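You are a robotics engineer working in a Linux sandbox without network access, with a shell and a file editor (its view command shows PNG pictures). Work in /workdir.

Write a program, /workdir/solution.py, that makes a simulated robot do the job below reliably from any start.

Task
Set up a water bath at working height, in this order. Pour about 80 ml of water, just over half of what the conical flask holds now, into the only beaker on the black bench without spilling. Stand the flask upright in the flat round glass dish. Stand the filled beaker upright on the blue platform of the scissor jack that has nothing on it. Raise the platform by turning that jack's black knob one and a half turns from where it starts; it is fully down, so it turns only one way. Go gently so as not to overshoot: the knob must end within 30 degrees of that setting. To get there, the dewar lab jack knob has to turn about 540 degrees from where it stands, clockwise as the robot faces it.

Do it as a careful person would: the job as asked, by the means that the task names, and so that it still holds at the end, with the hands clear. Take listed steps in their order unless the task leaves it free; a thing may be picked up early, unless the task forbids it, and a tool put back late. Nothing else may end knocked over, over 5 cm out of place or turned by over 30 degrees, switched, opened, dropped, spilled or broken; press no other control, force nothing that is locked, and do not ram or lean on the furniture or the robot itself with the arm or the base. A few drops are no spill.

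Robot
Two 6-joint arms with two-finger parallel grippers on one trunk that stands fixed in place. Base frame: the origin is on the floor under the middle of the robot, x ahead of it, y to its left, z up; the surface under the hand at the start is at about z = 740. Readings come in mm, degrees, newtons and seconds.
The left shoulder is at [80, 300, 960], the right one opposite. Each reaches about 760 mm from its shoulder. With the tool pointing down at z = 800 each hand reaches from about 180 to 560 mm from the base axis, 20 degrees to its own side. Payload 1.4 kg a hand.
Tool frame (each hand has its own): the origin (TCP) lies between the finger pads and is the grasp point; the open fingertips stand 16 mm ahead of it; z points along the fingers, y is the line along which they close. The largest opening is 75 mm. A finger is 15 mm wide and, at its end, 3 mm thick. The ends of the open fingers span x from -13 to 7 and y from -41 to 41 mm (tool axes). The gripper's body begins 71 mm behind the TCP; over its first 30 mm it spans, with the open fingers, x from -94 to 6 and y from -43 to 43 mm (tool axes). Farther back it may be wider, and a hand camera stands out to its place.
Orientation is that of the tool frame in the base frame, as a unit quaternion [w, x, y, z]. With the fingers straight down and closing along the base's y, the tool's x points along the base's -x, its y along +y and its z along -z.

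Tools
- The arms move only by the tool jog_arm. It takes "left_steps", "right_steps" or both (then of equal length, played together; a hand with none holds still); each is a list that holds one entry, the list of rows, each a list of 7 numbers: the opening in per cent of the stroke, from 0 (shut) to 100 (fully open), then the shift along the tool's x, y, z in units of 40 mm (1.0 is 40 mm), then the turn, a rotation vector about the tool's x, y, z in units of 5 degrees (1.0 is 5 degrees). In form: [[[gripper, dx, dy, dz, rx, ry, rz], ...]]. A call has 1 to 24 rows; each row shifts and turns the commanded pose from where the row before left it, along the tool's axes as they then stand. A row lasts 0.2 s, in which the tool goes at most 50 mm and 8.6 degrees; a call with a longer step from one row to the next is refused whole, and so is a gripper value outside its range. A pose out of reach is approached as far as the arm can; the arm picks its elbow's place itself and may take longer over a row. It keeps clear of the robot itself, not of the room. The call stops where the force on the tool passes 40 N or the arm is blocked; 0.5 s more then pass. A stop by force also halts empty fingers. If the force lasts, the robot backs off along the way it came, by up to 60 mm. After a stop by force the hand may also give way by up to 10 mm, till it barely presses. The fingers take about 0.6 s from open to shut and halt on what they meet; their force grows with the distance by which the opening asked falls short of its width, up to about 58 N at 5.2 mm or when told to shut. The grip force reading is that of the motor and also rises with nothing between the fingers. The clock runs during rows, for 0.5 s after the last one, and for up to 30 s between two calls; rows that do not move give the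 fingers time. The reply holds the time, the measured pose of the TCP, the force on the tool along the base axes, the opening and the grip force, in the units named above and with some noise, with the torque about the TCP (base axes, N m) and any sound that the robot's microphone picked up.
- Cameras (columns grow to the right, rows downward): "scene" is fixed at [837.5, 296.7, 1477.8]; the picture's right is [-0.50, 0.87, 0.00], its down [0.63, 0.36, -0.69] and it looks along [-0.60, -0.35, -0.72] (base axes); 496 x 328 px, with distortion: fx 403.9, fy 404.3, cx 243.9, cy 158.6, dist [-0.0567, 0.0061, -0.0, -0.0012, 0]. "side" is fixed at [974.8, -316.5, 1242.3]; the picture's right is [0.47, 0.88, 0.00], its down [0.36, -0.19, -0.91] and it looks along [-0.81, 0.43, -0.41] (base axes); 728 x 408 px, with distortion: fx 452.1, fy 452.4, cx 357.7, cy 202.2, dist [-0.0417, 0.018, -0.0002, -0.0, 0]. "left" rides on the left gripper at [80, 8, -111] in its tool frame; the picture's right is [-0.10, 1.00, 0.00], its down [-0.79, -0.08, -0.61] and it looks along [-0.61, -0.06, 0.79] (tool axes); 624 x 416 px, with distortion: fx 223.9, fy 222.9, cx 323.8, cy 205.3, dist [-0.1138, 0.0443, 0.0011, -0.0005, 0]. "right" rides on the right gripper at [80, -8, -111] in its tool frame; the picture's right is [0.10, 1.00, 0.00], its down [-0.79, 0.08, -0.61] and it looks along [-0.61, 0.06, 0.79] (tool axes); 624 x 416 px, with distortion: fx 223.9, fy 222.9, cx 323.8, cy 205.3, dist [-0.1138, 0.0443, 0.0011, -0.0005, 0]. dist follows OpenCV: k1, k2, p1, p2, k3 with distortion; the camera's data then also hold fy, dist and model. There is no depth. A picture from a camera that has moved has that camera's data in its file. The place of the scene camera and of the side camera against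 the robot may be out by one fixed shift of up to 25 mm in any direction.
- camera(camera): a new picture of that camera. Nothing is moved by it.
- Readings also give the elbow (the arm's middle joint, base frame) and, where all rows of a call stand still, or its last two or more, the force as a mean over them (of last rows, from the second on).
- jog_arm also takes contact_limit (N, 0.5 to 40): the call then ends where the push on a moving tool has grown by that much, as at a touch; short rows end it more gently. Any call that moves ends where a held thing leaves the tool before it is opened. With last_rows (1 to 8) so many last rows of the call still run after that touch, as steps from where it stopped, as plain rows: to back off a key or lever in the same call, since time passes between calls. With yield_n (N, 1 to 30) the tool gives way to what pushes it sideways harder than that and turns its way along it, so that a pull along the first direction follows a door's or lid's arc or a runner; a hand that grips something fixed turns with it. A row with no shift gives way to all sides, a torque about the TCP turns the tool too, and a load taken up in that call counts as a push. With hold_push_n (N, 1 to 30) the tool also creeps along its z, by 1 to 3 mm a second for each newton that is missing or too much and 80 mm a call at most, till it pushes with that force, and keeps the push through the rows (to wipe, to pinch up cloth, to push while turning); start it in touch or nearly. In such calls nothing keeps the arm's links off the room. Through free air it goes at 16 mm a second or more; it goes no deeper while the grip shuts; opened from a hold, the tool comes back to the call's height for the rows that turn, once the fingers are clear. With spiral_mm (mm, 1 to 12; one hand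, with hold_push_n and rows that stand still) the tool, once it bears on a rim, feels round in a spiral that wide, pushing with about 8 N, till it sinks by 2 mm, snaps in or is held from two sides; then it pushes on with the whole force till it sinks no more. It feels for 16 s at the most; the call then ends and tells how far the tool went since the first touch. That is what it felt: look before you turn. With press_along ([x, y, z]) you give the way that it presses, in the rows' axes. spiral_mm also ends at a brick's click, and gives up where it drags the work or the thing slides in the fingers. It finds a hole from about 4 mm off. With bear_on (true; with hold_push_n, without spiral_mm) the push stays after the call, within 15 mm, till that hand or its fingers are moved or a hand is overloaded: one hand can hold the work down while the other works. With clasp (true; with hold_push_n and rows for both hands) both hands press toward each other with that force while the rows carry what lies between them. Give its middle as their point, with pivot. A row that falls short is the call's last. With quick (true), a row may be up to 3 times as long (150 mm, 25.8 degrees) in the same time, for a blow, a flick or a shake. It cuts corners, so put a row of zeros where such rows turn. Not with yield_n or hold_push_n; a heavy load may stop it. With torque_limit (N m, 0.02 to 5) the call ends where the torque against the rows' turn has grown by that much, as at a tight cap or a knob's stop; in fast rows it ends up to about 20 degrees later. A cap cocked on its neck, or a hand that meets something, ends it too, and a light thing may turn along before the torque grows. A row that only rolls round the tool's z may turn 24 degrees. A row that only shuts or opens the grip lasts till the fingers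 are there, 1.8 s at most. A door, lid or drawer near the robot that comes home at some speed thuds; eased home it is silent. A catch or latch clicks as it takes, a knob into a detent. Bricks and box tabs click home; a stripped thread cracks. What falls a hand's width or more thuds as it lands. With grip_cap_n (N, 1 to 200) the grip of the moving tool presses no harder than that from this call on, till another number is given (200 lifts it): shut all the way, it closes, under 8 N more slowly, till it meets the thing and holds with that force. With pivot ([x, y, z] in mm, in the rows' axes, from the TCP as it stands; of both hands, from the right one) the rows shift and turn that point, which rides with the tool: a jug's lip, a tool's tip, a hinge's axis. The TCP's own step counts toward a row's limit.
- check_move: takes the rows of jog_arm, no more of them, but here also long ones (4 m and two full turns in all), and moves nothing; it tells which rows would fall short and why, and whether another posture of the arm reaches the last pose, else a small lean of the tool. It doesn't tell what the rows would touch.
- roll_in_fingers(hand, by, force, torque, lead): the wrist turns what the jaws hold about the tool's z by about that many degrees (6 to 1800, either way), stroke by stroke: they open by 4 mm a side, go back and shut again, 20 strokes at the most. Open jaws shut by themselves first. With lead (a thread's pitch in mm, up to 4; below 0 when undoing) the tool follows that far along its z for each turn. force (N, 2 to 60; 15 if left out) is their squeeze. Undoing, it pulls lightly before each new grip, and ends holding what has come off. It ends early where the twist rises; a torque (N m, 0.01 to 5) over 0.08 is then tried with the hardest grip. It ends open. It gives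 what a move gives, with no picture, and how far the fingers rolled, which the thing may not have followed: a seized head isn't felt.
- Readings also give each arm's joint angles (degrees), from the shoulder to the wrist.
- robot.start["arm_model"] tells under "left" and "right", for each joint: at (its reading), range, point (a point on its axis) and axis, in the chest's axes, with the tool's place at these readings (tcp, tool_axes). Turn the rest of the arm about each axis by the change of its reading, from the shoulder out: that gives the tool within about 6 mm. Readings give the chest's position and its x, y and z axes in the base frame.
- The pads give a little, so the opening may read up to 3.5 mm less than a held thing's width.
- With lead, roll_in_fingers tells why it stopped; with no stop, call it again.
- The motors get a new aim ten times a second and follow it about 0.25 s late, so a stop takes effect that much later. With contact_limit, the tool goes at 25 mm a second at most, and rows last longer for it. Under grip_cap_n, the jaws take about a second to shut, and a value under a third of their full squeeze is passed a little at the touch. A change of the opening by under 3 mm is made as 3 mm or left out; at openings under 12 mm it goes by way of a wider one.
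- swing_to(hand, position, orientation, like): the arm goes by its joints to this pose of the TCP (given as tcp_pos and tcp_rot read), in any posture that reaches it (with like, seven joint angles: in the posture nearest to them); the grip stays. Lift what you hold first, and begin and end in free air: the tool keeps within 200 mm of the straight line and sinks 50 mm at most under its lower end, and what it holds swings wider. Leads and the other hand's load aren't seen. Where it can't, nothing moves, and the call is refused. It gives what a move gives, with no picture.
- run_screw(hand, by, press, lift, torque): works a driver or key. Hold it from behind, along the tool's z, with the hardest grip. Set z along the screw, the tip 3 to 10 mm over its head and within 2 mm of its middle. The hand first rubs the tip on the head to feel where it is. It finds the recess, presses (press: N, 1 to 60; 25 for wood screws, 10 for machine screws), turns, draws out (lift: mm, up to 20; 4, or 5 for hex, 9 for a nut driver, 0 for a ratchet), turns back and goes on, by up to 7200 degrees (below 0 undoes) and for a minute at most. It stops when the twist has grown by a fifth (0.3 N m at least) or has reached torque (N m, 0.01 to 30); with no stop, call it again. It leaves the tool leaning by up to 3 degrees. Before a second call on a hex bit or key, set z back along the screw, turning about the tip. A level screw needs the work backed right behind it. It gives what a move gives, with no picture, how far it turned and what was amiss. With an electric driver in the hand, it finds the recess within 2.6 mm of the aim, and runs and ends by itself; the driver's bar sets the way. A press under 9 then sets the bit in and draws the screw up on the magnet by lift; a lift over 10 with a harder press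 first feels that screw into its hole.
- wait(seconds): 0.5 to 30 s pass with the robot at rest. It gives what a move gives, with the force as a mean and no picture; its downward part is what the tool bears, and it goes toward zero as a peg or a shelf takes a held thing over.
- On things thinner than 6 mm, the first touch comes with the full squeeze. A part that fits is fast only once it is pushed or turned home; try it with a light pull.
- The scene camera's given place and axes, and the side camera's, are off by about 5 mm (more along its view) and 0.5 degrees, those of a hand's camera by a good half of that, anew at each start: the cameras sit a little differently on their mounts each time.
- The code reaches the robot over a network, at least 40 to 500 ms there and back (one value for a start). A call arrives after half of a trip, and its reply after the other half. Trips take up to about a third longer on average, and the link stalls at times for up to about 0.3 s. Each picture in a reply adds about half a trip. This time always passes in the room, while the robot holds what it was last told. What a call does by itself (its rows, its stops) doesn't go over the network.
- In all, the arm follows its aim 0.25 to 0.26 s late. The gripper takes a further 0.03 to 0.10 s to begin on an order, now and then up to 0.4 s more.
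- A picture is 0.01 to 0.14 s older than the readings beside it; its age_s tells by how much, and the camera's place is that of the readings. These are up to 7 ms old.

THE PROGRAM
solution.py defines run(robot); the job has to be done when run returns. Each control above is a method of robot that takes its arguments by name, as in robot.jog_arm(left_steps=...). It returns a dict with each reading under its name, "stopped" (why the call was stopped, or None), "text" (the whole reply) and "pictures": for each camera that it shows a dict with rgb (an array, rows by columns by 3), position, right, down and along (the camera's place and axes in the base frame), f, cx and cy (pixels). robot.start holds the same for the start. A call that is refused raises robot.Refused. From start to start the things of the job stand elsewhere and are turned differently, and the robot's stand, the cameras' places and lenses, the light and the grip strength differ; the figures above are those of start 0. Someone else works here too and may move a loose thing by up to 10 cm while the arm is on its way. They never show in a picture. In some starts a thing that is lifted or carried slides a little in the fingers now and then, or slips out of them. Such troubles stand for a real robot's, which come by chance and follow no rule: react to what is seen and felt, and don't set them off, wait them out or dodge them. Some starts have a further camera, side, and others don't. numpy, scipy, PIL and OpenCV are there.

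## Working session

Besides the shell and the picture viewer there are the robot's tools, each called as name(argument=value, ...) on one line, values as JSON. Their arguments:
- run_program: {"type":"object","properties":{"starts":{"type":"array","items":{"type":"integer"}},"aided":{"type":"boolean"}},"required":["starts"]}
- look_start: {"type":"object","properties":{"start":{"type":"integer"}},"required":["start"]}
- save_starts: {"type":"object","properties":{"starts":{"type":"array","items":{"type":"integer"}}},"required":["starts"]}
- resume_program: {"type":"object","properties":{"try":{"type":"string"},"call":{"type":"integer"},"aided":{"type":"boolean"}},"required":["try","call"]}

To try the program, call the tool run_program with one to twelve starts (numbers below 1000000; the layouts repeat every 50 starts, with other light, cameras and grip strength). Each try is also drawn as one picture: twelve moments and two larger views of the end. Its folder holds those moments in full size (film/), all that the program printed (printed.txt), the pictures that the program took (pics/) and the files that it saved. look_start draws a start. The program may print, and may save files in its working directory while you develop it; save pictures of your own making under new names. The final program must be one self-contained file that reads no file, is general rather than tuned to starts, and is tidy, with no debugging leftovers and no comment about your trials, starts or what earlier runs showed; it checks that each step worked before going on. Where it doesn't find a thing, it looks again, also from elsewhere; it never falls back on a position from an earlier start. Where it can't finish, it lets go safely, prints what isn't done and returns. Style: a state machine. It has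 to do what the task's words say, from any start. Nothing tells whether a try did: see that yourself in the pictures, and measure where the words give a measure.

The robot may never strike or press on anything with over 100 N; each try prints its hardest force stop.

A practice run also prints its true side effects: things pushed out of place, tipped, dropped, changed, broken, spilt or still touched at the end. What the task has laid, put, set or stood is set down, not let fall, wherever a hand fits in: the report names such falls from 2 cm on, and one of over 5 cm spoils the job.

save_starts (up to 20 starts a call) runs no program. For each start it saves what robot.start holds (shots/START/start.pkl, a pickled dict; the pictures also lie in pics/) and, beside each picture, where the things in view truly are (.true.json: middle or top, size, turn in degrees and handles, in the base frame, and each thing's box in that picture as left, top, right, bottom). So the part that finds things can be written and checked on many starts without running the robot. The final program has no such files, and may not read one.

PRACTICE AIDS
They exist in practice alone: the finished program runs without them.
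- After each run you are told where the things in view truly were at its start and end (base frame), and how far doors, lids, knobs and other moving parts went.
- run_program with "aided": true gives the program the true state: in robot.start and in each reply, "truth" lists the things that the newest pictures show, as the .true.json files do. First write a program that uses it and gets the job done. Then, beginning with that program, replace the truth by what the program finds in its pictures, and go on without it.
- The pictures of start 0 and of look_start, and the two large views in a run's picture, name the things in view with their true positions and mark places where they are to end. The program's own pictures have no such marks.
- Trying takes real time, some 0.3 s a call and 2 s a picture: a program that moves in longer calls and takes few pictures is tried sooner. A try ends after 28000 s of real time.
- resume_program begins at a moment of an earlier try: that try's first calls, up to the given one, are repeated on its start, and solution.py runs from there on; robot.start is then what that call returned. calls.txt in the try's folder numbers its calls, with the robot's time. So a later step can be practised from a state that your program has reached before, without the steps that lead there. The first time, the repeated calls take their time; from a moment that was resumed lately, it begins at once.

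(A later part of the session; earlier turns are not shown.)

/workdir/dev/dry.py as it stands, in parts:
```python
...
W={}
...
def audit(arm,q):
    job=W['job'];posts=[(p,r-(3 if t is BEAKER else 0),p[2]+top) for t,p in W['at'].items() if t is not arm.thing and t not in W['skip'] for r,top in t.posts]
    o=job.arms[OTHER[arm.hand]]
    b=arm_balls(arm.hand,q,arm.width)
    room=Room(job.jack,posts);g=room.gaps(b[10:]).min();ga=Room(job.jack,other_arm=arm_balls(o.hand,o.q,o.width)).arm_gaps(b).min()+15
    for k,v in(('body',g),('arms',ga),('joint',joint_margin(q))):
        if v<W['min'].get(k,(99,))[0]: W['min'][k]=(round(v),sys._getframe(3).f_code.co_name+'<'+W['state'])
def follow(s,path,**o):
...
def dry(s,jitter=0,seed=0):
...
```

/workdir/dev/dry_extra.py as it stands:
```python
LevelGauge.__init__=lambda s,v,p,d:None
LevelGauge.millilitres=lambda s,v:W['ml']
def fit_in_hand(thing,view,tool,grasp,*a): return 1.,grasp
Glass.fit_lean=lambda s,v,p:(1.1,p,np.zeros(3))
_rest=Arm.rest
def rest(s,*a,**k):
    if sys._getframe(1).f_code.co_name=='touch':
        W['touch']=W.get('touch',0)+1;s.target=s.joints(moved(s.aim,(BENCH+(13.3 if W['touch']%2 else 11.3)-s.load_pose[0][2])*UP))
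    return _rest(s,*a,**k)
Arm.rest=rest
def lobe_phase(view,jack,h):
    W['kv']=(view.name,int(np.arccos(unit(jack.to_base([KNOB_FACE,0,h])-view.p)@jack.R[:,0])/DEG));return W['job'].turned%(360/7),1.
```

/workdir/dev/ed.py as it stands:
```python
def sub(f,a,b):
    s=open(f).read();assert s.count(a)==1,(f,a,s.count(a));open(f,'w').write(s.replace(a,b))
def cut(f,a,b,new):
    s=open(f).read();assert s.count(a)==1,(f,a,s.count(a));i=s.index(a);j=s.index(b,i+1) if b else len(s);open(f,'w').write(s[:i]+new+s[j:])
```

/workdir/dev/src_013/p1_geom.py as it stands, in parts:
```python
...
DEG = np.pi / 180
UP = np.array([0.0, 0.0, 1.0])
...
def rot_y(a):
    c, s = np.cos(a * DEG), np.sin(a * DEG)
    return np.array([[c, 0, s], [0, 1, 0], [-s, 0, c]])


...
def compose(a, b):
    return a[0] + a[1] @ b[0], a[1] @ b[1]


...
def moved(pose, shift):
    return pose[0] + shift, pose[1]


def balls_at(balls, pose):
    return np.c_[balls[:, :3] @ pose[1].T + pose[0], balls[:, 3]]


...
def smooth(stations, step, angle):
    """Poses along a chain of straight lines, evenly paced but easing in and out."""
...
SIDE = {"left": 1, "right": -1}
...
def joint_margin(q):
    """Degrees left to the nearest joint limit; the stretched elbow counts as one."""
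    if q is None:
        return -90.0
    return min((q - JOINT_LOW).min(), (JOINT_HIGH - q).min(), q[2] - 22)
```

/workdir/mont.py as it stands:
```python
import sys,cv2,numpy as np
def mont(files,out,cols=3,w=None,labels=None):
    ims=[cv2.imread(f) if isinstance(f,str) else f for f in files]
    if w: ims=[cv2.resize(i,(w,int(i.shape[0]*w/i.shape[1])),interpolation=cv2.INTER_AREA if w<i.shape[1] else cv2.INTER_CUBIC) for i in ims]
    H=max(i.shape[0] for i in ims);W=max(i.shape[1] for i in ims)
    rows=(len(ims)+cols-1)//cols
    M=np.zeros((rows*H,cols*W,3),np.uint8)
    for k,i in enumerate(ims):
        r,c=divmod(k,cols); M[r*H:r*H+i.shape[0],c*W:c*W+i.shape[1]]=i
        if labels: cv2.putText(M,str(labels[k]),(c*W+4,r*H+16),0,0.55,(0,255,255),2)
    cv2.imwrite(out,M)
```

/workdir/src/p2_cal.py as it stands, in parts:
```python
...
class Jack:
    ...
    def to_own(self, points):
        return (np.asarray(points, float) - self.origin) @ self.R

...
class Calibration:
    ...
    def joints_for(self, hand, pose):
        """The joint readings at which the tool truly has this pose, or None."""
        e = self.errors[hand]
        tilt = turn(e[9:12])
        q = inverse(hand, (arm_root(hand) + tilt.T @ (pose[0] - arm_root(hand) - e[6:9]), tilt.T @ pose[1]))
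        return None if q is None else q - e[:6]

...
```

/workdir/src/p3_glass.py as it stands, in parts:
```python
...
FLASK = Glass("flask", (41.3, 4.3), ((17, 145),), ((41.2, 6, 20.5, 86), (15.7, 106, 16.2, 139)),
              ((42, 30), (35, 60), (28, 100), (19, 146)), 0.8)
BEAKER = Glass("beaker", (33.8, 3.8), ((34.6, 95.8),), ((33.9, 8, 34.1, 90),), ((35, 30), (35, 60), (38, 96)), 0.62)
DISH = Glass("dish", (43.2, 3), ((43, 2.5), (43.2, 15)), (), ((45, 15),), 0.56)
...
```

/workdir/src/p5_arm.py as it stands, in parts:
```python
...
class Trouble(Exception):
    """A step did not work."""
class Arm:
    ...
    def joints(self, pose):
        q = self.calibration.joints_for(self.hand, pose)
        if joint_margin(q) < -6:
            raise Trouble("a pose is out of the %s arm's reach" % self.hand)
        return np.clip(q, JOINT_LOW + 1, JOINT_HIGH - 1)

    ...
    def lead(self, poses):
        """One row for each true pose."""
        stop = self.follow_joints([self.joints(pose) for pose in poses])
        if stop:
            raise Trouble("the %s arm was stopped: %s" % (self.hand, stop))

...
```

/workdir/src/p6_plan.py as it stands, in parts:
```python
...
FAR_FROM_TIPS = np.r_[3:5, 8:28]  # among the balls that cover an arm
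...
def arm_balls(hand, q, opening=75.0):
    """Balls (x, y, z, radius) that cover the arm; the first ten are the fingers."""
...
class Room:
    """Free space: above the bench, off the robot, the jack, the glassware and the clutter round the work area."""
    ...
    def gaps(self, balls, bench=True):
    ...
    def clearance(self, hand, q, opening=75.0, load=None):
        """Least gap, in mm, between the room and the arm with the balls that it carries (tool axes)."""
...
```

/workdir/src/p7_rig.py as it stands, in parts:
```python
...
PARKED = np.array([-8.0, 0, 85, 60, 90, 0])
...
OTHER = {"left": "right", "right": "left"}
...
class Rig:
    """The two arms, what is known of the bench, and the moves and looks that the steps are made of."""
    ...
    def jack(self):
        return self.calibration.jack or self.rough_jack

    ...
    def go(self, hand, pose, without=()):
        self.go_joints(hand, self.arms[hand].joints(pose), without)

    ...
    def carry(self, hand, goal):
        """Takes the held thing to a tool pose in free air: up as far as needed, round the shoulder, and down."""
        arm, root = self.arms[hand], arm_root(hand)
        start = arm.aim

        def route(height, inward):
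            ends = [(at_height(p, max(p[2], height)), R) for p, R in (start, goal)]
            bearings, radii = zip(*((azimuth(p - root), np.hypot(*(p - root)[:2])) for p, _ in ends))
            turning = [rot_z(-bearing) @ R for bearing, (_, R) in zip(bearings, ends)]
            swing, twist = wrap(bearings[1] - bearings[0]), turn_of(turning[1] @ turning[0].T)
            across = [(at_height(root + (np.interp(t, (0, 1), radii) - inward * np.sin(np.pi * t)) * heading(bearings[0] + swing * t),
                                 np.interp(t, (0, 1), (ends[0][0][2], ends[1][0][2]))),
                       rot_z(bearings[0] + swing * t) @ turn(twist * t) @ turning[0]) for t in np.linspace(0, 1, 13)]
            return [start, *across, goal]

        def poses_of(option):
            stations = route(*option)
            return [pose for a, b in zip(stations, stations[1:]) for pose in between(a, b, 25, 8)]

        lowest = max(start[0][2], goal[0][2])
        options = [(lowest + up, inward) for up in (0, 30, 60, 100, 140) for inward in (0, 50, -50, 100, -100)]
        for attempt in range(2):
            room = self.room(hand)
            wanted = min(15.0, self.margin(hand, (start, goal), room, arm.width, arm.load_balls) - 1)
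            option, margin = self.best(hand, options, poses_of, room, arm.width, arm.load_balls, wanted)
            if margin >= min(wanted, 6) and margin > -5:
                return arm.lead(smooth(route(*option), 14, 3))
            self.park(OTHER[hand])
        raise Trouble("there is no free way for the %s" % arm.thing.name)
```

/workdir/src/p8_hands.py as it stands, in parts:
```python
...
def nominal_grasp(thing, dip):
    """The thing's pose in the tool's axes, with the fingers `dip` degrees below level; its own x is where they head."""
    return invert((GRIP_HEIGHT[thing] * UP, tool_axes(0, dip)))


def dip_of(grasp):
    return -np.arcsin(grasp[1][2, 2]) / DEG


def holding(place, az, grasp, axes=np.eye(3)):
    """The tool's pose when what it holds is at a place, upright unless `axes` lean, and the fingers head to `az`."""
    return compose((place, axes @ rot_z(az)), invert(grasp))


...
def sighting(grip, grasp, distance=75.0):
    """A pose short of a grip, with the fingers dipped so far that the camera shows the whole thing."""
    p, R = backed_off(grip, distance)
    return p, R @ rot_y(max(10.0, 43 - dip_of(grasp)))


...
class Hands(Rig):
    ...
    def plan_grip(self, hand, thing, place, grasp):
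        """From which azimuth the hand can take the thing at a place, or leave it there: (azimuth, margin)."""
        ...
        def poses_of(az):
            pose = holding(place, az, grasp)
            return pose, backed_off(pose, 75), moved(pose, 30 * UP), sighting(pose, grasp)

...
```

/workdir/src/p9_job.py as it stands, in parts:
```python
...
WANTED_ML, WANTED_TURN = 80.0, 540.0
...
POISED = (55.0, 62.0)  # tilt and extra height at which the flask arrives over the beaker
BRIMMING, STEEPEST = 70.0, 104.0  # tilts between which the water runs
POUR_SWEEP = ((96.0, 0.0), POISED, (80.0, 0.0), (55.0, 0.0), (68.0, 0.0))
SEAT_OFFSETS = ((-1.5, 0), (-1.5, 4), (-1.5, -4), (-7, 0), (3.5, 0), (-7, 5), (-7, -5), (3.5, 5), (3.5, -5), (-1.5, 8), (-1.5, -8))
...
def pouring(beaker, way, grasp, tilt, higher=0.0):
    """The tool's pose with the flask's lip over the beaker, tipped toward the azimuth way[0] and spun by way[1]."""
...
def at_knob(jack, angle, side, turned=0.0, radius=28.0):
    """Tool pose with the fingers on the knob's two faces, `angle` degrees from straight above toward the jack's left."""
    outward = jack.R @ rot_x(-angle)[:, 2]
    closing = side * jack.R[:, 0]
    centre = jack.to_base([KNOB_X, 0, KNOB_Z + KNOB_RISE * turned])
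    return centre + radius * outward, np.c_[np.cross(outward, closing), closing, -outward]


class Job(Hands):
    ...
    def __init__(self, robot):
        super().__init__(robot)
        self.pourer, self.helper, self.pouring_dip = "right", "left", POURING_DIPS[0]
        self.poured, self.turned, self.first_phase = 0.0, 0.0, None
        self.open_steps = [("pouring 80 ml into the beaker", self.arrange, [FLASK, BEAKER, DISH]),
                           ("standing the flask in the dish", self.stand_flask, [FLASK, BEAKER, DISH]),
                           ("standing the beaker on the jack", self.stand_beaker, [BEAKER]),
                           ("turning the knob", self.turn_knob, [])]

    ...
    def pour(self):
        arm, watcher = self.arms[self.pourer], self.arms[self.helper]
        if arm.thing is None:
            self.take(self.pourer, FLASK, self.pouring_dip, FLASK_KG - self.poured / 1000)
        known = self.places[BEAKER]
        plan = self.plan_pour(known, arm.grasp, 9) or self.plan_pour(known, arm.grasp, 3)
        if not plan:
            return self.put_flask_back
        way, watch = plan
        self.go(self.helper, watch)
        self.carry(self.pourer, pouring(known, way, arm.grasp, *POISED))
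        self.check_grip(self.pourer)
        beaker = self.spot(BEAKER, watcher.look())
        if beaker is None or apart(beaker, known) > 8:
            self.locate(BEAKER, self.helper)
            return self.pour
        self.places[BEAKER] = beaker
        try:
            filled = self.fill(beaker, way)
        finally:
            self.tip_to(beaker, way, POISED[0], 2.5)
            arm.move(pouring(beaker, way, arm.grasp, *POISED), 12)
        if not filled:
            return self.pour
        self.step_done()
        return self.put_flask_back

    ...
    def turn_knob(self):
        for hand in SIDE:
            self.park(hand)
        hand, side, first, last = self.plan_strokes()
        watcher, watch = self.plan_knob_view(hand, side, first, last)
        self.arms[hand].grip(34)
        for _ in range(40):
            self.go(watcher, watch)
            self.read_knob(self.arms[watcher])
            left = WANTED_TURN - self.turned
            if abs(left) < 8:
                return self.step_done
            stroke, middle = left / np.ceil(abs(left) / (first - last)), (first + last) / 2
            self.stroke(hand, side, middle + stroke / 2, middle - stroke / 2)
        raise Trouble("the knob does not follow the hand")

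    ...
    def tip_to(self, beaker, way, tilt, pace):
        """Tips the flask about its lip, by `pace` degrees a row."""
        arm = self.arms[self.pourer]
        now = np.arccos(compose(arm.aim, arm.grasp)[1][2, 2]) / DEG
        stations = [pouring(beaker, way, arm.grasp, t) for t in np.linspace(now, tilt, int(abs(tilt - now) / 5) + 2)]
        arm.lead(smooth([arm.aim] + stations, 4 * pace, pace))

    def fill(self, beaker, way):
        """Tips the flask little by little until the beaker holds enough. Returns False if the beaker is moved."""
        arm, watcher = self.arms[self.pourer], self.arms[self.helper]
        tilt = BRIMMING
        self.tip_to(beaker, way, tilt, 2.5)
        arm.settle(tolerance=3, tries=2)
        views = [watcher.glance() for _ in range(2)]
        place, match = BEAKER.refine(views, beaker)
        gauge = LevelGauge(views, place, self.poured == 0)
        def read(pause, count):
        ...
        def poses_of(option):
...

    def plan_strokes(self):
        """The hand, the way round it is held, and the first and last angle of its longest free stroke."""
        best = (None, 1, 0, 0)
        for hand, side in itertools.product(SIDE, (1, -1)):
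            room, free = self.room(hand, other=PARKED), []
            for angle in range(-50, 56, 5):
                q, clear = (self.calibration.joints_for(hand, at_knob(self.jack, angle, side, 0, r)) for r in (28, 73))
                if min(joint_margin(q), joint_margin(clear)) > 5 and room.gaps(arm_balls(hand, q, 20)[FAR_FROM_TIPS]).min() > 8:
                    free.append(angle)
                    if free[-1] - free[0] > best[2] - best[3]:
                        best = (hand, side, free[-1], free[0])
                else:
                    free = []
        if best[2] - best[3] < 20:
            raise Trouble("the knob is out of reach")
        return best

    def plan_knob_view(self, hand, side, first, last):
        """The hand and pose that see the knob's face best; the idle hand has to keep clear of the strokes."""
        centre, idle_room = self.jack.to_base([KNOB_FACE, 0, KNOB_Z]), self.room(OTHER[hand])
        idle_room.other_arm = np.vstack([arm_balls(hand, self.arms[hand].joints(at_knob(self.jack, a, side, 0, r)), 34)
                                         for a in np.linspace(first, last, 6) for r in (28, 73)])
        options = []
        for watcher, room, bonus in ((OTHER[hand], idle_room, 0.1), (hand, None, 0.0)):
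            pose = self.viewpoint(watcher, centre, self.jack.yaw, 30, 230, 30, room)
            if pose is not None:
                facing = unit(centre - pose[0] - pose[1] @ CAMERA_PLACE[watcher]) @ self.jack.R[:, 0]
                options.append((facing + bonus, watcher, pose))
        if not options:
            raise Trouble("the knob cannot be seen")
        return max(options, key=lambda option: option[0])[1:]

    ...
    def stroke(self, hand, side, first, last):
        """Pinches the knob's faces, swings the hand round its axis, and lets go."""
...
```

```bash
cd /workdir && cat > dev/k1.py <<'EOF'
import sys
sys.argv=['x']
src=open('/workdir/dev/dry.py').read().split("if __name__")[0]
exec(src)
def show(s,jit,seed):
    r=dry(s,jit,seed);print(r)
    job=W['job']
    print(job.calibration.errors['left'][:6],job.calibration.errors['right'][:6], job.jack.origin, job.jack.yaw, {t.name:job.jack.to_own(p).round() for t,p in job.places.items()})
    for hand,side in itertools.product(SIDE,(1,-1)):
        room=job.room(hand,other=PARKED);o=[]
        for a in range(-60,61,5):
            q,c=(job.calibration.joints_for(hand,at_knob(job.jack,a,side,0,r)) for r in (28,73))
            if q is None or c is None: continue
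            m=min(joint_margin(q),joint_margin(c))
            g=room.gaps(arm_balls(hand,q,20));g2=room.gaps(arm_balls(hand,c,34))
            if m>-3:o.append('%d:%d/%d(%d)/%d(%d)'%(a,m,g[FAR_FROM_TIPS].min(),FAR_FROM_TIPS[g[FAR_FROM_TIPS].argmin()],g2.min(),g2.argmin()))
        print(hand,side,' '.join(o))
show(19,5,1);show(1,5,2);show(39,5,1)
EOF
OMP_NUM_THREADS=1 python3 dev/k1.py
```

```text
19 FAIL turn_knob: the knob is out of reach @plan_strokes t=377 cpu=2 looks=52 ml=78 moves=2 {'joint': (8, 'go<pour'), 'body': (2, 'move<stand_beaker'), 'arms': (87, 'move<pour')} [('beaker', [-111.0, 320.0]), None]
[ 1.26 -0.58 -0.16  0.32  0.53  1.74] [-0.14  0.5  -0.98  0.24 -0.17 -1.82] [ 587. -163.    0.] -45.0 {'dish': array([-178., -174.,  740.]), 'flask': array([-178., -174.,  750.]), 'beaker': array([-15.,  -1., 796.])}
left 1 
left -1 
right 1 
right -1 -60:35/-19(17)/-1(17) -55:40/-19(17)/1(17) -50:45/-12(17)/3(17) -45:51/-12(17)/2(17) -40:58/-5(17)/1(17) -35:65/-3(17)/5(17) -30:69/-1(17)/3(17) -25:59/6(17)/6(17) -20:50/16(17)/16(17) -15:39/23(17)/25(5) -10:28/26(10)/25(7) -5:15/27(10)/25(7)
1 ok t=540 cpu=1 looks=58 ml=78 moves=1 {'joint': (13, 'go<turn_knob'), 'body': (-6, 'move<turn_knob'), 'arms': (33, 'stroke<turn_knob')} [('flask', [94.0, -209.0]), ('left', 28)]
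[-0.43 -1.45 -0.56  3.8   0.62 -0.62] [ 0.13  0.22  0.7   0.24  2.89 -1.17] [530. -50.   0.] 0.0 {'dish': array([-156., -224.,  740.]), 'flask': array([-156., -224.,  750.]), 'beaker': array([  0.,   0., 796.])}
left 1 5:20/34(3)/13(0) 10:29/38(3)/13(0) 15:38/38(11)/13(0) 20:45/39(11)/13(0) 25:52/40(13)/12(0) 30:58/39(13)/11(0) 35:59/39(13)/9(0) 40:55/39(11)/7(0) 45:50/35(11)/6(0) 50:45/21(17)/7(0) 55:40/7(17)/6(0) 60:36/-6(17)/6(0)
left -1 
right 1 -60:7/-30(21)/-25(15) -55:8/-15(21)/-18(16) -50:8/-10(3)/-19(16) -45:8/-7(3)/-7(16) -40:7/-1(3)/10(15) -35:6/6(3)/25(0) -30:5/9(4)/28(0) -25:4/15(4)/30(0) -20:3/23(4)/32(0) -15:1/31(4)/33(0) -10:0/38(3)/34(0) -5:-2/40(11)/34(0)
right -1 -60:26/0(17)/-20(17) -55:32/1(17)/-19(17) -50:37/8(17)/-10(17) -45:42/12(17)/-6(17) -40:48/19(17)/0(17) -35:53/27(17)/13(17) -30:55/33(17)/21(17) -25:51/39(12)/29(5) -20:46/38(10)/30(5) -15:42/38(10)/31(5) -10:37/38(10)/31(5) -5:32/40(10)/31(5) 0:26/42(10)/30(5) 5:20/43(8)/29(5) 10:13/37(8)/27(5) 15:4/31(8)/25(5)
39 ok t=562 cpu=2 looks=57 ml=78 moves=1 {'joint': (8, 'go<pour'), 'body': (0, 'go<turn_knob'), 'arms': (29, 'tip_to<pour')} [('beaker', [-179.0, 73.0]), ('right', 34)]
[-1.06 -0.19 -0.66  1.    2.23 -0.36] [-1.59 -1.2   0.06  3.13  0.01 -0.13] [480. -50.   0.] 0.0 {'dish': array([ -74., -219.,  740.]), 'flask': array([ -74., -219.,  750.]), 'beaker': array([  0.,   0., 796.])}
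left 1 -5:6/37(3)/21(0) 0:18/42(3)/22(0) 5:27/46(3)/22(0) 10:35/47(3)/22(0) 15:42/48(11)/22(0) 20:49/49(11)/21(0) 25:56/50(11)/20(0) 30:63/49(13)/18(0) 35:59/49(13)/16(0) 40:55/47(11)/13(0) 45:50/42(17)/11(0) 50:46/28(17)/10(0) 55:41/13(17)/10(0) 60:36/0(17)/11(0)
left -1 
right 1 -60:5/-21(20)/-55(20) -55:6/-13(20)/-47(20) -50:6/-6(3)/-36(20) -45:6/-6(3)/-17(20) -40:5/-6(3)/5(20) -35:4/-1(3)/11(0) -30:3/0(4)/14(0) -25:2/6(4)/17(0) -20:0/14(4)/19(0) -15:-1/23(4)/21(0) -10:-2/28(3)/22(0)
right -1 -60:30/-1(17)/-16(17) -55:35/8(17)/-9(17) -50:41/12(17)/-4(17) -45:46/19(17)/2(17) -40:50/24(17)/8(17) -35:53/33(17)/14(5) -30:56/42(17)/17(5) -25:60/41(10)/18(5) -20:55/40(10)/20(5) -15:50/41(10)/20(5) -10:46/42(10)/20(5) -5:40/42(8)/20(5) 0:35/37(8)/19(5) 5:29/32(8)/18(5) 10:23/26(8)/16(5) 15:16/20(8)/14(5) 20:9/14(8)/14(5) 25:0/8(8)/15(5)
```

```bash
cd /workdir && cat > /tmp/e.py <<'EOF'
exec(open('/workdir/dev/ed.py').read())
f='/workdir/src/p9_job.py'
cut(f,'    def plan_strokes(self):','    def plan_knob_view','''    def plan_strokes(self):
        """The hand, the way round it is held, and the first and last angle of its longest free stroke."""
        def margin(hand, side, angle):
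            room, least = self.room(hand, other=PARKED), np.inf
            for radius in (28, 55, 73):
                q = self.calibration.joints_for(hand, at_knob(self.jack, angle, side, 0, radius))
                if joint_margin(q) < 0:
                    return -1.0
                least = min(least, joint_margin(q) + 3, room.gaps(arm_balls(hand, q, 34)[FAR_FROM_TIPS]).min())
            return least

        angles = np.arange(-50, 56, 2.5)
        margins = {way: np.array([margin(*way, angle) for angle in angles]) for way in itertools.product(SIDE, (1, -1))}
        for needed, shortest in ((8, 25), (5, 15), (2, 10)):
            runs = [(*way, angles[run.stop - 1], angles[run.start]) for way, row in margins.items()
                    for run, in ndimage.find_objects(ndimage.label(row > needed)[0])]
            runs = [run for run in runs if run[2] - run[3] >= shortest]
            if runs:
                return max(runs, key=lambda run: run[2] - run[3])
        raise Trouble("the knob is out of reach")

''')
sub(f,'        for _ in range(40):\n            self.go(watcher, watch)','        for _ in range(int(1.3 * WANTED_TURN / (first - last)) + 6):\n            self.go(watcher, watch)')
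sub(f,'''        finally:
            self.tip_to(beaker, way, POISED[0], 2.5)''','''        finally:
            self.allow_for_sinking(way)
            self.tip_to(beaker, way, POISED[0], 2.5)''')
sub(f,'''    def fill(self, beaker, way):''','''    def allow_for_sinking(self, way):
        """If the flask had to be tipped farther than its shape calls for, it has sunk about the pads by the difference."""
        arm = self.arms[self.pourer]
        sunk = (self.steepest - FIRST_DROP - self.poured / ML_PER_DEGREE) / np.cos(way[1] * DEG)
        if sunk > 3:
            arm.grasp = compose((np.zeros(3), rot_y(SIGN * sunk)), arm.grasp)
        self.steepest = 0.0

    def fill(self, beaker, way):''')
sub(f,'''        arm.lead(smooth([arm.aim] + stations, 4 * pace, pace))
''','''        self.steepest = max(self.steepest, tilt)
        arm.lead(smooth([arm.aim] + stations, 4 * pace, pace))
''')
sub(f,'self.poured, self.turned, self.first_phase = 0.0, 0.0, None','self.poured, self.steepest, self.turned, self.first_phase = 0.0, 0.0, 0.0, None')
sub(f,'POUR_SWEEP =','FIRST_DROP, ML_PER_DEGREE = 81.5, 10.0  # the tilt at which it starts, and how it goes on\nPOUR_SWEEP =')
EOF
python3 /tmp/e.py; cat > /tmp/t.py <<'EOF'
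exec(open('/workdir/dev/load.py').read())
g=nominal_grasp(FLASK,15)
for s in (1,-1):
    h=compose((np.zeros(3),rot_y(s*10)),g)
    pose=pouring(np.array([400,0,740.]),(0,30),g,90)
    print(s,dip_of(h),np.arccos(compose(pose,h)[1][2,2])/DEG)
EOF
python3 /tmp/t.py; grep -n "ML\|let_go\|lower" runs/020_start6/trace.txt | head -60
```

```text
1 5.000000000000005 98.64916510528758
-1 25.000000000000004 81.35083489471242
14:      100 lower ['right'] -> True 
15:      106 let_go ['right'] -> None [('conical', [558.0, -277.0, 812.0], 0), ('lab bea', [339.0, 204.0, 787.0], 0), ('petri d', [347.0, -179.0, 747.0], 0)]
32:  188 ML 0.0 floor 3.25 tilt 71.6 true 68
33:  192 ML 0.0 floor 3.25 tilt 73.3 true 69
34:  196 ML 0.0 floor 3.25 tilt 75.1 true 71
35:  200 ML 0.0 floor 3.25 tilt 77.1 true 69
36:  205 ML 0.0 floor 3.25 tilt 78.7 true 70
37:  209 ML 0.0 floor 3.25 tilt 80.4 true 71
38:  213 ML 0.0 floor 3.25 tilt 82.8 true 73
39:  217 ML 0.0 floor 3.25 tilt 84.2 true 74
40:  222 ML 0.0 floor 3.25 tilt 85.8 true 76
41:  226 ML 0.0 floor 3.25 tilt 87.9 true 78
42:  230 ML 0.0 floor 3.25 tilt 89.4 true 79
43:  234 ML 0.0 floor 3.25 tilt 91.2 true 81
44:  239 ML 15.7 floor 3.25 tilt 93.4 true 83
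45:  243 ML 25.3 floor 3.25 tilt 93.9 true 84
46:  247 ML 32.2 floor 3.25 tilt 95.7 true 85
47:  251 ML 40.1 floor 3.25 tilt 97.0 true 87
48:  255 ML 53.1 floor 3.25 tilt 98.1 true 88
49:  260 ML 76.6 floor 3.25 tilt 99.3 true 89
50:  260 ML 75.8 floor 3.25 tilt 99.3 true 89
51:  266 ML 79.3 floor 3.25 tilt 99.7 true 89
52:  266 ML 81.0 floor 3.25 tilt 99.7 true 89
53:  275 ML 73.2 floor 3.25 tilt 93.2 true 83
54:  275 ML 73.2 floor 3.25 tilt 93.2 true 83
55:  275 ML 73.2 floor 3.25 tilt 93.2 true 83
56:  284 ML 79.3 floor 3.25 tilt 100.1 true 89
57:  284 ML 80.1 floor 3.25 tilt 100.1 true 89
58:  292 ML 80.1 floor 3.25 tilt 93.6 true 83
59:  292 ML 81.0 floor 3.25 tilt 93.6 true 83
60:  292 ML 80.1 floor 3.25 tilt 93.6 true 83
65:    320 lower ['right'] -> True 
66:    327 let_go ['right'] -> None [('conical', [601.0, -271.0, 812.0], 0), ('lab bea', [339.0, 204.0, 787.0], 0), ('petri d', [347.0, -179.0, 747.0], 0)]
```

```bash
cd /workdir && sed -i 's/rot_y(SIGN \* sunk)/rot_y(-sunk)/' src/p9_job.py && cat > /tmp/e.py <<'EOF'
exec(open('/workdir/dev/ed.py').read())
sub('/workdir/dev/dry.py',"""    room=Room(job.jack,posts);g=room.gaps(b[10:]).min()""","""    room=Room(job.jack,posts);gi=10+room.gaps(b[10:]).argmin();g=room.gaps(b[10:]).min()""")
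sub('/workdir/dev/dry.py',"""sys._getframe(3).f_code.co_name+'<'+W['state'])""","""sys._getframe(3).f_code.co_name+'<'+sys._getframe(4).f_code.co_name+'<'+W['state']+(' b%d %s'%(gi,job.jack.to_own(b[gi,:3]).round()) if k=='body' else ''))""")
EOF
python3 /tmp/e.py; for a in "0 0" "5 1" "5 2"; do OMP_NUM_THREADS=1 python3 dev/dry.py 'range(50)' $a; done
```

```text
ok 50 of 50 moved ['0', '3', '5', '7', '8', '13', '15', '19', '20', '23', '26', '27', '28', '31', '32', '33', '35', '38', '41', '42', '43', '46', '48', '49'] knob views [28, 28, 28, 28, 28, 28, 28, 28, 28, 28, 28, 28, 28, 28, 28, 28, 28, 28, 28, 28, 28, 28, 28, 28, 28, 28, 28, 28, 28, 28, 28, 28, 28, 28, 28, 28, 28, 28, 28, 28, 28, 28, 28, 28, 28, 28, 34, 34, 34, 34] cpu max 3 t max 785
7 ok t=578 cpu=2 looks=63 ml=78 moves=2 {'joint': (10, 'go<stroke<turn_knob'), 'body': (2, 'move<close_in<arrange b11 [-171.  354.  855.]'), 'arms': (39, 'move<stroke<turn_knob')} [('flask', [56.0, -176.0]), ('left', 28)]
19 ok t=861 cpu=3 looks=82 ml=78 moves=2 {'joint': (8, 'go<pour<pour'), 'body': (2, 'move<close_in<stand_beaker b10 [-212.  102.  851.]'), 'arms': (35, 'stroke<turn_knob<turn_knob')} [('beaker', [-111.0, 320.0]), ('left', 28)]
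20 FAIL stand_flask: a pose is out of the right arm's reach @take/close_in/move/lead/joints t=264 cpu=2 looks=41 ml=78 moves=1 {'joint': (10, 'go<close_in<stand_flask'), 'body': (8, 'move<close_in<arrange b10 [-91. 278. 862.]'), 'arms': (66, 'carry<pour<pour')} [('flask', [128.0, -212.0]), None]
25 ok t=572 cpu=2 looks=58 ml=78 moves=1 {'joint': (9, 'go<stroke<turn_knob'), 'body': (2, 'move<close_in<stand_beaker b11 [-148.  242.  850.]'), 'arms': (62, 'carry<pour<pour')} [('beaker', [-126.0, 190.0]), ('right', 34)]
32 ok t=572 cpu=3 looks=63 ml=78 moves=2 {'joint': (9, 'go<pour<pour'), 'body': (2, 'move<let_go<stand_beaker b10 [-55.  14. 906.]'), 'arms': (45, 'stroke<turn_knob<turn_knob')} [('dish', [-194.0, -172.0]), ('right', 28)]
38 ok t=641 cpu=3 looks=64 ml=78 moves=2 {'joint': (8, 'go<pour<pour'), 'body': (0, 'move<let_go<stand_beaker b11 [  3.  59. 896.]'), 'arms': (30, 'move<pour<pour')} [('beaker', [-73.0, 207.0]), ('left', 34)]
ok 49 of 50 moved ['0', '5', '6', '7', '8', '9', '13', '15', '18', '19', '23', '26', '27', '28', '30', '31', '32', '33', '35', '38', '41', '42', '43', '46', '48', '49'] knob views [22, 22, 22, 24, 28, 28, 28, 28, 28, 28, 28, 28, 28, 28, 28, 28, 28, 28, 28, 28, 28, 28, 28, 28, 28, 28, 28, 28, 28, 28, 28, 28, 28, 28, 28, 28, 28, 29, 34, 34, 34, 34, 34, 34, 34, 34, 34, 34, 34] cpu max 3 t max 861
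1 ok t=562 cpu=2 looks=60 ml=78 moves=1 {'joint': (16, 'move<stroke<turn_knob'), 'body': (1, 'move<let_go<stand_beaker b11 [-32.  48. 904.]'), 'arms': (35, 'stroke<turn_knob<turn_knob')} [('flask', [94.0, -209.0]), ('right', 28)]
7 ok t=580 cpu=2 looks=63 ml=78 moves=2 {'joint': (11, 'go<pour<pour'), 'body': (1, 'move<close_in<stand_beaker b11 [-187.  351.  853.]'), 'arms': (28, 'tip_to<fill<pour')} [('flask', [-19.0, -261.0]), ('left', 28)]
13 FAIL put_flask_back: there is no free way for the flask @stand/lower/bring/carry t=227 cpu=2 looks=38 ml=78 moves=1 {'joint': (13, 'go<pour<pour'), 'body': (6, 'move<let_go<arrange b10 [-222.  168.  854.]'), 'arms': (44, 'carry<bring<put_flask_back')} [('flask', [51.0, -264.0]), None]
26 ok t=624 cpu=4 looks=63 ml=78 moves=2 {'joint': (11, 'move<stroke<turn_knob'), 'body': (0, 'move<close_in<stand_beaker b10 [-158.  128.  843.]'), 'arms': (79, 'tip_to<fill<pour')} [('dish', [-105.0, -254.0]), ('left', 34)]
42 ok t=641 cpu=3 looks=64 ml=78 moves=2 {'joint': (8, 'go<pour<pour'), 'body': (2, 'move<close_in<stand_beaker b11 [-196.  212.  849.]'), 'arms': (46, 'tip_to<fill<pour')} [('dish', [-198.0, -287.0]), ('left', 28)]
ok 49 of 50 moved ['0', '3', '5', '6', '7', '8', '15', '19', '20', '23', '26', '27', '28', '31', '32', '33', '34', '35', '36', '38', '42', '43', '46', '49'] knob views [22, 22, 22, 22, 22, 28, 28, 28, 28, 28, 28, 28, 28, 28, 28, 28, 28, 28, 28, 28, 28, 28, 28, 28, 28, 28, 28, 28, 28, 28, 28, 28, 28, 28, 28, 28, 28, 28, 28, 28, 28, 30, 30, 30, 34, 34, 34, 34, 37] cpu max 4 t max 816
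```

```bash
cd /workdir && cat > /tmp/e.py <<'EOF'
exec(open('/workdir/dev/ed.py').read())
sub('/workdir/src/p8_hands.py',"moved(pose, 30 * UP), sighting(pose, grasp)","moved(pose, 30 * UP), sighting(pose, grasp), sighting(pose, grasp, 48)")
sub('/workdir/src/p7_rig.py',"""        for attempt in range(2):
            room = self.room(hand)""","""        for enough in (6.0, 0.0):
            room = self.room(hand)""")
sub('/workdir/src/p7_rig.py',"if margin >= min(wanted, 6) and margin > -5:","if margin >= min(wanted, enough) and margin > -5:")
sub('/workdir/dev/dry.py',"""min(map(int,re.findall(r"\\((-?\\d+), '",r)))<3""","""min(map(int,re.findall(r"\\((-?\\d+), '",r)))<0""")
EOF
python3 /tmp/e.py; for a in "5 1" "5 2" "5 3" "5 4"; do OMP_NUM_THREADS=1 python3 dev/dry.py 'range(50)' $a | cut -c1-330; done
```

```text
20 FAIL stand_flask: there is no room to move the flask @plan_transfer t=257 cpu=2 looks=40 ml=78 moves=1 {'joint': (12, 'go<pour<pour'), 'body': (8, 'move<close_in<arrange b10 [-91. 278. 862.]'), 'arms': (66, 'carry<pour<pour')} [('flask', [128.0, -212.0]), None]
ok 49 of 50 moved ['0', '5', '6', '7', '8', '9', '13', '15', '18', '19', '23', '26', '27', '28', '30', '31', '32', '33', '35', '38', '41', '42', '43', '46', '48', '49'] knob views [22, 22, 22, 24, 28, 28, 28, 28, 28, 28, 28, 28, 28, 28, 28, 28, 28, 28, 28, 28, 28, 28, 28, 28, 28, 28, 28, 28, 28, 28, 28, 28, 28, 28, 28, 28, 28, 2
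13 FAIL put_flask_back: there is no free way for the flask @stand/lower/bring/carry t=227 cpu=2 looks=38 ml=78 moves=1 {'joint': (13, 'go<pour<pour'), 'body': (6, 'move<let_go<arrange b10 [-222.  168.  854.]'), 'arms': (44, 'carry<bring<put_flask_back')} [('flask', [51.0, -264.0]), None]
ok 49 of 50 moved ['0', '3', '5', '6', '7', '8', '15', '19', '20', '23', '26', '27', '28', '31', '32', '33', '34', '35', '36', '38', '42', '43', '46', '49'] knob views [22, 22, 22, 22, 22, 28, 28, 28, 28, 28, 28, 28, 28, 28, 28, 28, 28, 28, 28, 28, 28, 28, 28, 28, 28, 28, 28, 28, 28, 28, 28, 28, 28, 28, 28, 28, 28, 28, 28, 28, 2
2 ok t=560 cpu=2 looks=60 ml=78 moves=1 {'joint': (11, 'go<pour<pour'), 'body': (-4, 'move<let_go<stand_beaker b11 [ -5.  55. 896.]'), 'arms': (41, 'stroke<turn_knob<turn_knob')} [('dish', [-89.0, -156.0]), ('right', 18)]
16 FAIL stand_flask: there is no room to move the flask @plan_transfer t=215 cpu=1 looks=35 ml=78 moves=0 {'joint': (2, 'carry<pour<pour'), 'body': (26, 'move<lower<put_flask_back b17 [  13. -179.  790.]')} [('flask', [160.0, -182.0]), None]
18 FAIL stand_flask: there is no room to move the flask @plan_transfer t=212 cpu=1 looks=35 ml=78 moves=0 {'joint': (19, 'carry<pour<pour'), 'body': (39, 'move<close_in<pour b10 [  80. -202.  911.]'), 'arms': (41, 'tip_to<fill<pour')} [('flask', [156.0, -194.0]), None]
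33 FAIL stand_flask: there is no free way for the flask @seat_flask/bring/carry t=281 cpu=1 looks=44 ml=78 moves=1 {'joint': (20, 'go<pour<pour'), 'body': (5, 'move<close_in<arrange b10 [-60. 169. 859.]'), 'arms': (44, 'tip_to<fill<pour')} [('flask', [117.0, -163.0]), None]
ok 47 of 50 moved ['0', '3', '5', '7', '8', '11', '13', '15', '16', '18', '19', '20', '23', '26', '27', '28', '31', '32', '35', '36', '38', '41', '42', '43', '46', '48', '49'] knob views [18, 22, 22, 22, 22, 24, 28, 28, 28, 28, 28, 28, 28, 28, 28, 28, 28, 28, 28, 28, 28, 28, 28, 28, 28, 28, 28, 28, 28, 28, 28, 28, 28, 28, 28, 28
2 ok t=578 cpu=2 looks=61 ml=78 moves=1 {'joint': (10, 'go<turn_knob<turn_knob'), 'body': (-2, 'move<let_go<stand_beaker b11 [ -2.  57. 893.]'), 'arms': (35, 'move<stroke<turn_knob')} [('dish', [-179.0, -201.0]), ('right', 37)]
8 ok t=606 cpu=2 looks=65 ml=78 moves=2 {'joint': (14, 'move<stroke<turn_knob'), 'body': (-1, 'move<let_go<stand_beaker b11 [-42.  35. 903.]'), 'arms': (36, 'stroke<turn_knob<turn_knob')} [('beaker', [-105.0, 216.0]), ('right', 22)]
24 FAIL put_flask_back: there is no free way for the flask @stand/lower/bring/carry t=180 cpu=1 looks=33 ml=78 moves=0 {'joint': (13, 'go<pour<pour'), 'body': (31, 'move<close_in<pour b10 [   7. -187.  909.]'), 'arms': (32, 'move<pour<pour')} [('flask', [63.0, -146.0]), None]
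31 FAIL stand_flask: the dish cannot be seen with the flask in hand @aim_at_dish/plan_dish_view t=283 cpu=2 looks=43 ml=78 moves=1 {'joint': (7, 'go<look_at<prepare'), 'body': (8, 'move<close_in<arrange b10 [-191.  207.  852.]'), 'arms': (40, 'tip_to<fill<pour')} [('dish', [-169.0, -291.0]), None]
ok 48 of 50 moved ['0', '3', '5', '7', '8', '10', '13', '15', '19', '20', '23', '24', '26', '27', '28', '32', '33', '35', '38', '41', '42', '43', '46', '47', '48', '49'] knob views [22, 22, 22, 22, 22, 22, 22, 24, 24, 28, 28, 28, 28, 28, 28, 28, 28, 28, 28, 28, 28, 28, 28, 28, 28, 28, 28, 28, 28, 28, 28, 28, 28, 28, 28, 28, 28, 
```

```bash
cd /workdir && cat > dev/k2.py <<'EOF'
import sys
args=sys.argv[1:]
src=open('/workdir/dev/dry.py').read().split("if __name__")[0]
exec(src)
_b=Rig.best
def best(s,hand,options,poses_of,room,*a,**k):
    r=_b(s,hand,options,poses_of,room,*a,**k)
    c=sys._getframe(1).f_code.co_name
    if c in('carry','plan_dish_view'):
        print(W['state'],c,r,a[2:],'other parked',abs(s.arms[OTHER[hand]].q-PARKED).max()<1)
        if r[1]<3 and r[0] is not None:
            P=poses_of(r[0]);o=[]
            for p in P:
                q=s.calibration.joints_for(hand,p);o.append((int(joint_margin(q)),int(room.clearance(hand,q,a[0],a[1])) if q is not None else None))
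            print(o)
    return r
Rig.best=best
for a in args: print(dry(*eval(a)))
EOF
OMP_NUM_THREADS=1 python3 dev/k2.py 13,5,2 24,5,4 33,5,3 31,5,4 | cut -c1-700
```

```text
arrange carry ((np.float64(817.9999999999999), 0), np.float64(24.439713229815197)) (15.0,) other parked True
pour carry ((np.float64(950.9727160544435), 0), np.float64(-3.9053353893595695)) (np.float64(-8.065793392221224),) other parked False
[(49, -3), (54, 17), (58, 31), (61, 39), (63, 50), (66, 66), (69, 71), (72, 54), (74, 40), (76, 31), (74, 25), (73, 24), (71, 23), (69, 24), (67, 25), (65, 26), (63, 27), (61, 28), (59, 29), (56, 27), (54, 13), (52, 2), (49, 1), (47, 2), (44, 6), (41, 20), (39, 30), (39, 30)]
put_flask_back carry ((np.float64(950.9727160544435), 0), np.float64(-7.0657933922212806)) (np.float64(-8.065793392221224),) other parked False
[(39, 30), (41, 20), (44, 6), (47, 2), (49, 1), (52, 2), (54, 13), (56, 27), (59, 29), (61, 28), (63, 27), (65, 26), (67, 25), (69, 24), (71, 23), (73, 24), (74, 25), (76, 31), (74, 40), (72, 54), (69, 71), (66, 66), (63, 50), (61, 39), (58, 31), (54, 17), (49, -3), (45, -7)]
put_flask_back carry ((np.float64(950.9727160544435), 0), np.float64(-7.0657933922212806)) (np.float64(-8.065793392221224),) other parked True
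[(39, 38), (41, 20), (44, 6), (47, 2), (49, 1), (52, 2), (54, 13), (56, 27), (59, 29), (61, 28), (63, 27), (65, 26), (67, 25), (69, 24), (71, 23), (73, 24), (74, 25), (76, 31), (74, 40), (72, 54), (69, 71), (66, 66), (63, 50), (61, 39), (58, 31), (54, 17), (49, -3), (45, -7)]
13 FAIL put_flask_back: there is no free way for the flask @stand/lower/bring/carry t=227 cpu=2 looks=38 ml=78 moves=1 {'joint': (13, 'go<pour<pour'), 'body': (6, 'move<let_go<arrange b10 [-222.  168.  854.]'), 'arms': (44, 'carry<bring<put_flask_back')} [('flask', [51.0, -264.0]), None]
pour carry ((np.float64(950.9727160544436), 50), np.float64(13.2057870464688)) (np.float64(-10.399923279233121),) other parked False
put_flask_back carry ((np.float64(950.9727160544434), 50), np.float64(-9.399923279233121)) (np.float64(-10.399923279233121),) other parked False
[(27, 35), (30, 33), (34, 26), (37, 22), (41, 16), (45, 15), (49, 19), (53, 21), (57, 19), (61, 18), (61, 22), (58, 33), (56, 42), (54, 48), (53, 52), (52, 52), (51, 52), (50, 51), (50, 51), (50, 51), (50, 51), (50, 52), (51, 54), (50, 57), (49, 57), (44, 35), (39, 13), (34, -9)]
put_flask_back carry ((np.float64(950.9727160544434), 0), np.float64(-9.399923279233121)) (np.float64(-10.399923279233121),) other parked True
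[(27, 48), (30, 57), (34, 58), (38, 45), (41, 34), (45, 26), (49, 23), (53, 21), (57, 20), (61, 22), (65, 25), (67, 34), (68, 43), (67, 51), (65, 53), (63, 52), (61, 52), (60, 51), (59, 51), (57, 51), (56, 51), (55, 51), (53, 54), (51, 56), (49, 57), (44, 35), (39, 13), (34, -9)]
24 FAIL put_flask_back: there is no free way for the flask @stand/lower/bring/carry t=180 cpu=1 looks=33 ml=78 moves=0 {'joint': (13, 'go<pour<pour'), 'body': (31, 'move<close_in<pour b10 [   7. -187.  909.]'), 'arms': (32, 'move<pour<pour')} [('flask', [63.0, -146.0]), None]
arrange carry ((np.float64(817.9999999999999), 0), np.float64(31.00011149761815)) (15.0,) other parked True
pour carry ((np.float64(950.9727160544435), 50), np.float64(7.662706801147156)) (np.float64(-3.0609305016760118),) other parked False
put_flask_back carry ((np.float64(950.9727160544435), 50), np.float64(-2.060930501675898)) (np.float64(-3.060930501675898),) other parked False
[(35, 46), (41, 38), (47, 29), (51, 20), (56, 12), (60, 9), (63, 12), (67, 15), (70, 20), (72, 18), (75, 17), (75, 15), (74, 13), (72, 12), (71, 11), (70, 10), (70, 9), (69, 8), (69, 7), (69, 7), (69, 9), (67, 11), (65, 12), (63, 21), (61, 32), (57, 26), (53, 19), (49, -2)]
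stand_flask plan_dish_view ((45, -60, -110, 30), np.float64(15.391302242273582)) (15,) other parked True
stand_flask carry ((np.float64(916.0000000000001), 100), np.float64(11.042031036538816)) (np.float64(0.3976313994752445),) other parked True
stand_flask carry ((np.float64(886.0000000000001), 0), np.float64(-7.6177632403421285)) (np.float64(-8.617763240342242),) other parked True
[(39, 15), (41, 13), (43, 6), (46, 2), (50, 1), (52, -2), (48, -3), (45, -4), (43, -6), (40, -6), (38, -7), (37, -7), (36, -7), (36, -7)]
stand_flask carry ((np.float64(886.0000000000001), 0), np.float64(-7.6177632403421285)) (np.float64(-8.617763240342242),) other parked True
[(39, 15), (41, 13), (43, 6), (46, 2), (50, 1), (52, -2), (48, -3), (45, -4), (43, -6), (40, -6), (38, -7), (37, -7), (36, -7), (36, -7)]
33 FAIL stand_flask: there is no free way for the flask @seat_flask/bring/carry t=281 cpu=2 looks=44 ml=78 moves=1 {'joint': (20, 'go<pour<pour'), 'body': (5, 'move<close_in<arrange b10 [-60. 169. 859.]'), 'arms': (44, 'tip_to<fill<pour')} [('flask', [117.0, -163.0]), None]
arrange carry ((np.float64(817.9999999999998), 0), np.float64(20.223635438572956)) (15.0,) other parked True
pour carry ((np.float64(950.9727160544436), 0), np.float64(20.03267591188834)) (15.0,) other parked False
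put_flask_back carry ((np.float64(950.9727160544435), 0), np.float64(20.03267591188831)) (15.0,) other parked False
stand_flask plan_dish_view (None, -20.0) (15,) other parked True
31 FAIL stand_flask: the dish cannot be seen with the flask in hand @aim_at_dish/plan_dish_view t=283 cpu=2 looks=43 ml=78 moves=1 {'joint': (7, 'go<look_at<prepare'), 'body': (8, 'move<close_in<arrange b10 [-191.  207.  852.]'), 'arms': (40, 'tip_to<fill<pour')} [('dish', [-169.0, -291.0]), None]
```

```bash
cd /workdir && cat >> dev/k2.py <<'EOF'
job=W['job'];arm=job.arms['right']
if arm.thing:
    az=job.plan_grip('right',FLASK,job.places[DISH],arm.grasp);print(az,job.places[DISH],job.jack.origin,job.jack.yaw,job.places[BEAKER])
    pose=holding(job.places[DISH]+30*UP,az[0],arm.grasp);room=job.room('right')
    b=balls_at(arm.load_balls,pose);g=room.gaps(b);print(g.min(),b[g.argmin()],job.jack.to_own(b[g.argmin(),:3]))
    b=arm_balls('right',arm.joints(pose),33);g=room.gaps(b);print(g.min(),g.argmin(),b[g.argmin()])
EOF
OMP_NUM_THREADS=1 python3 dev/k2.py 33,5,3 | tail -4 | cut -c1-300
```

```text
33 FAIL stand_flask: there is no free way for the flask @seat_flask/bring/carry t=281 cpu=2 looks=44 ml=78 moves=1 {'joint': (20, 'go<pour<pour'), 'body': (5, 'move<close_in<arrange b10 [-60. 169. 859.]'), 'arms': (44, 'tip_to<fill<pour')} [('flask', [117.0, -163.0]), None]
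(np.float64(-8.790543182813945), np.float64(27.085596707109914)) [ 448. -360.  740.] [530.   0.   0.] 0.0 [460. 160. 740.]
15.0 [ 477.65 -364.58  782.     12.  ] [ -52.35 -364.58  782.  ]
97.10731507540198 17 [ 283.76 -332.41  888.58   24.  ]
```

```bash
cd /workdir && grep -n "arm_balls\|clearance(\|find_route(" src/*.py dev/dry.py dev/e6.py dev/devlib.py | cut -c1-170
```

```text
src/p6_plan.py:17:def arm_balls(hand, q, opening=75.0):
src/p6_plan.py:75:    def clearance(self, hand, q, opening=75.0, load=None):
src/p6_plan.py:77:        balls = arm_balls(hand, q, opening)
src/p6_plan.py:94:def find_route(hand, start, goal, room, opening=75.0, wanted=15.0):
src/p6_plan.py:106:    at_start, at_goal = (room.clearance(hand, q, opening) - 2 for q in (start, goal))
src/p6_plan.py:118:        spare = min(room.clearance(hand, q, opening) - gap for q, gap in zip(path, needed))
src/p7_rig.py:36:        balls = arm_balls(neighbour.hand, other, neighbour.width)
src/p7_rig.py:43:        if self.room(hand).arm_gaps(arm_balls(hand, q)).min() < 15:
src/p7_rig.py:45:        path = find_route(hand, arm.target, q, self.room(hand, without), arm.width)
src/p7_rig.py:47:            path = find_route(hand, arm.target, q, self.room(hand, without), arm.width)
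src/p7_rig.py:62:        path = find_route(hand, arm.target, PARKED, self.room(hand), arm.width)
src/p7_rig.py:80:            if joint_margin(q) > 5 and room.clearance(hand, q) > 15 and not room.robot_hides(eye, point):
src/p7_rig.py:201:                least = min(least, room.clearance(hand, q, opening, load))
src/p8_hands.py:205:        if arm.opening < 100 or self.room(hand).clearance(hand, arm.q, arm.width) < 5:
src/p9_job.py:224:                    arm_balls(hand, self.arms[hand].joints(pose), 35), balls_at(load, pose)]) for pose in sweeps[i]]))
src/p9_job.py:373:                least = min(least, joint_margin(q) + 3, room.gaps(arm_balls(hand, q, 34)[FAR_FROM_TIPS]).min())
src/p9_job.py:389:        idle_room.other_arm = np.vstack([arm_balls(hand, self.arms[hand].joints(at_knob(self.jack, a, side, 0, r)), 34)
dev/dry.py:18:    b=arm_balls(arm.hand,q,arm.width)
dev/dry.py:19:    room=Room(job.jack,posts);gi=10+room.gaps(b[10:]).argmin();g=room.gaps(b[10:]).min();ga=Room(job.jack,other_arm=arm_balls(o.hand,o.q,o.width)).arm_gaps(
```

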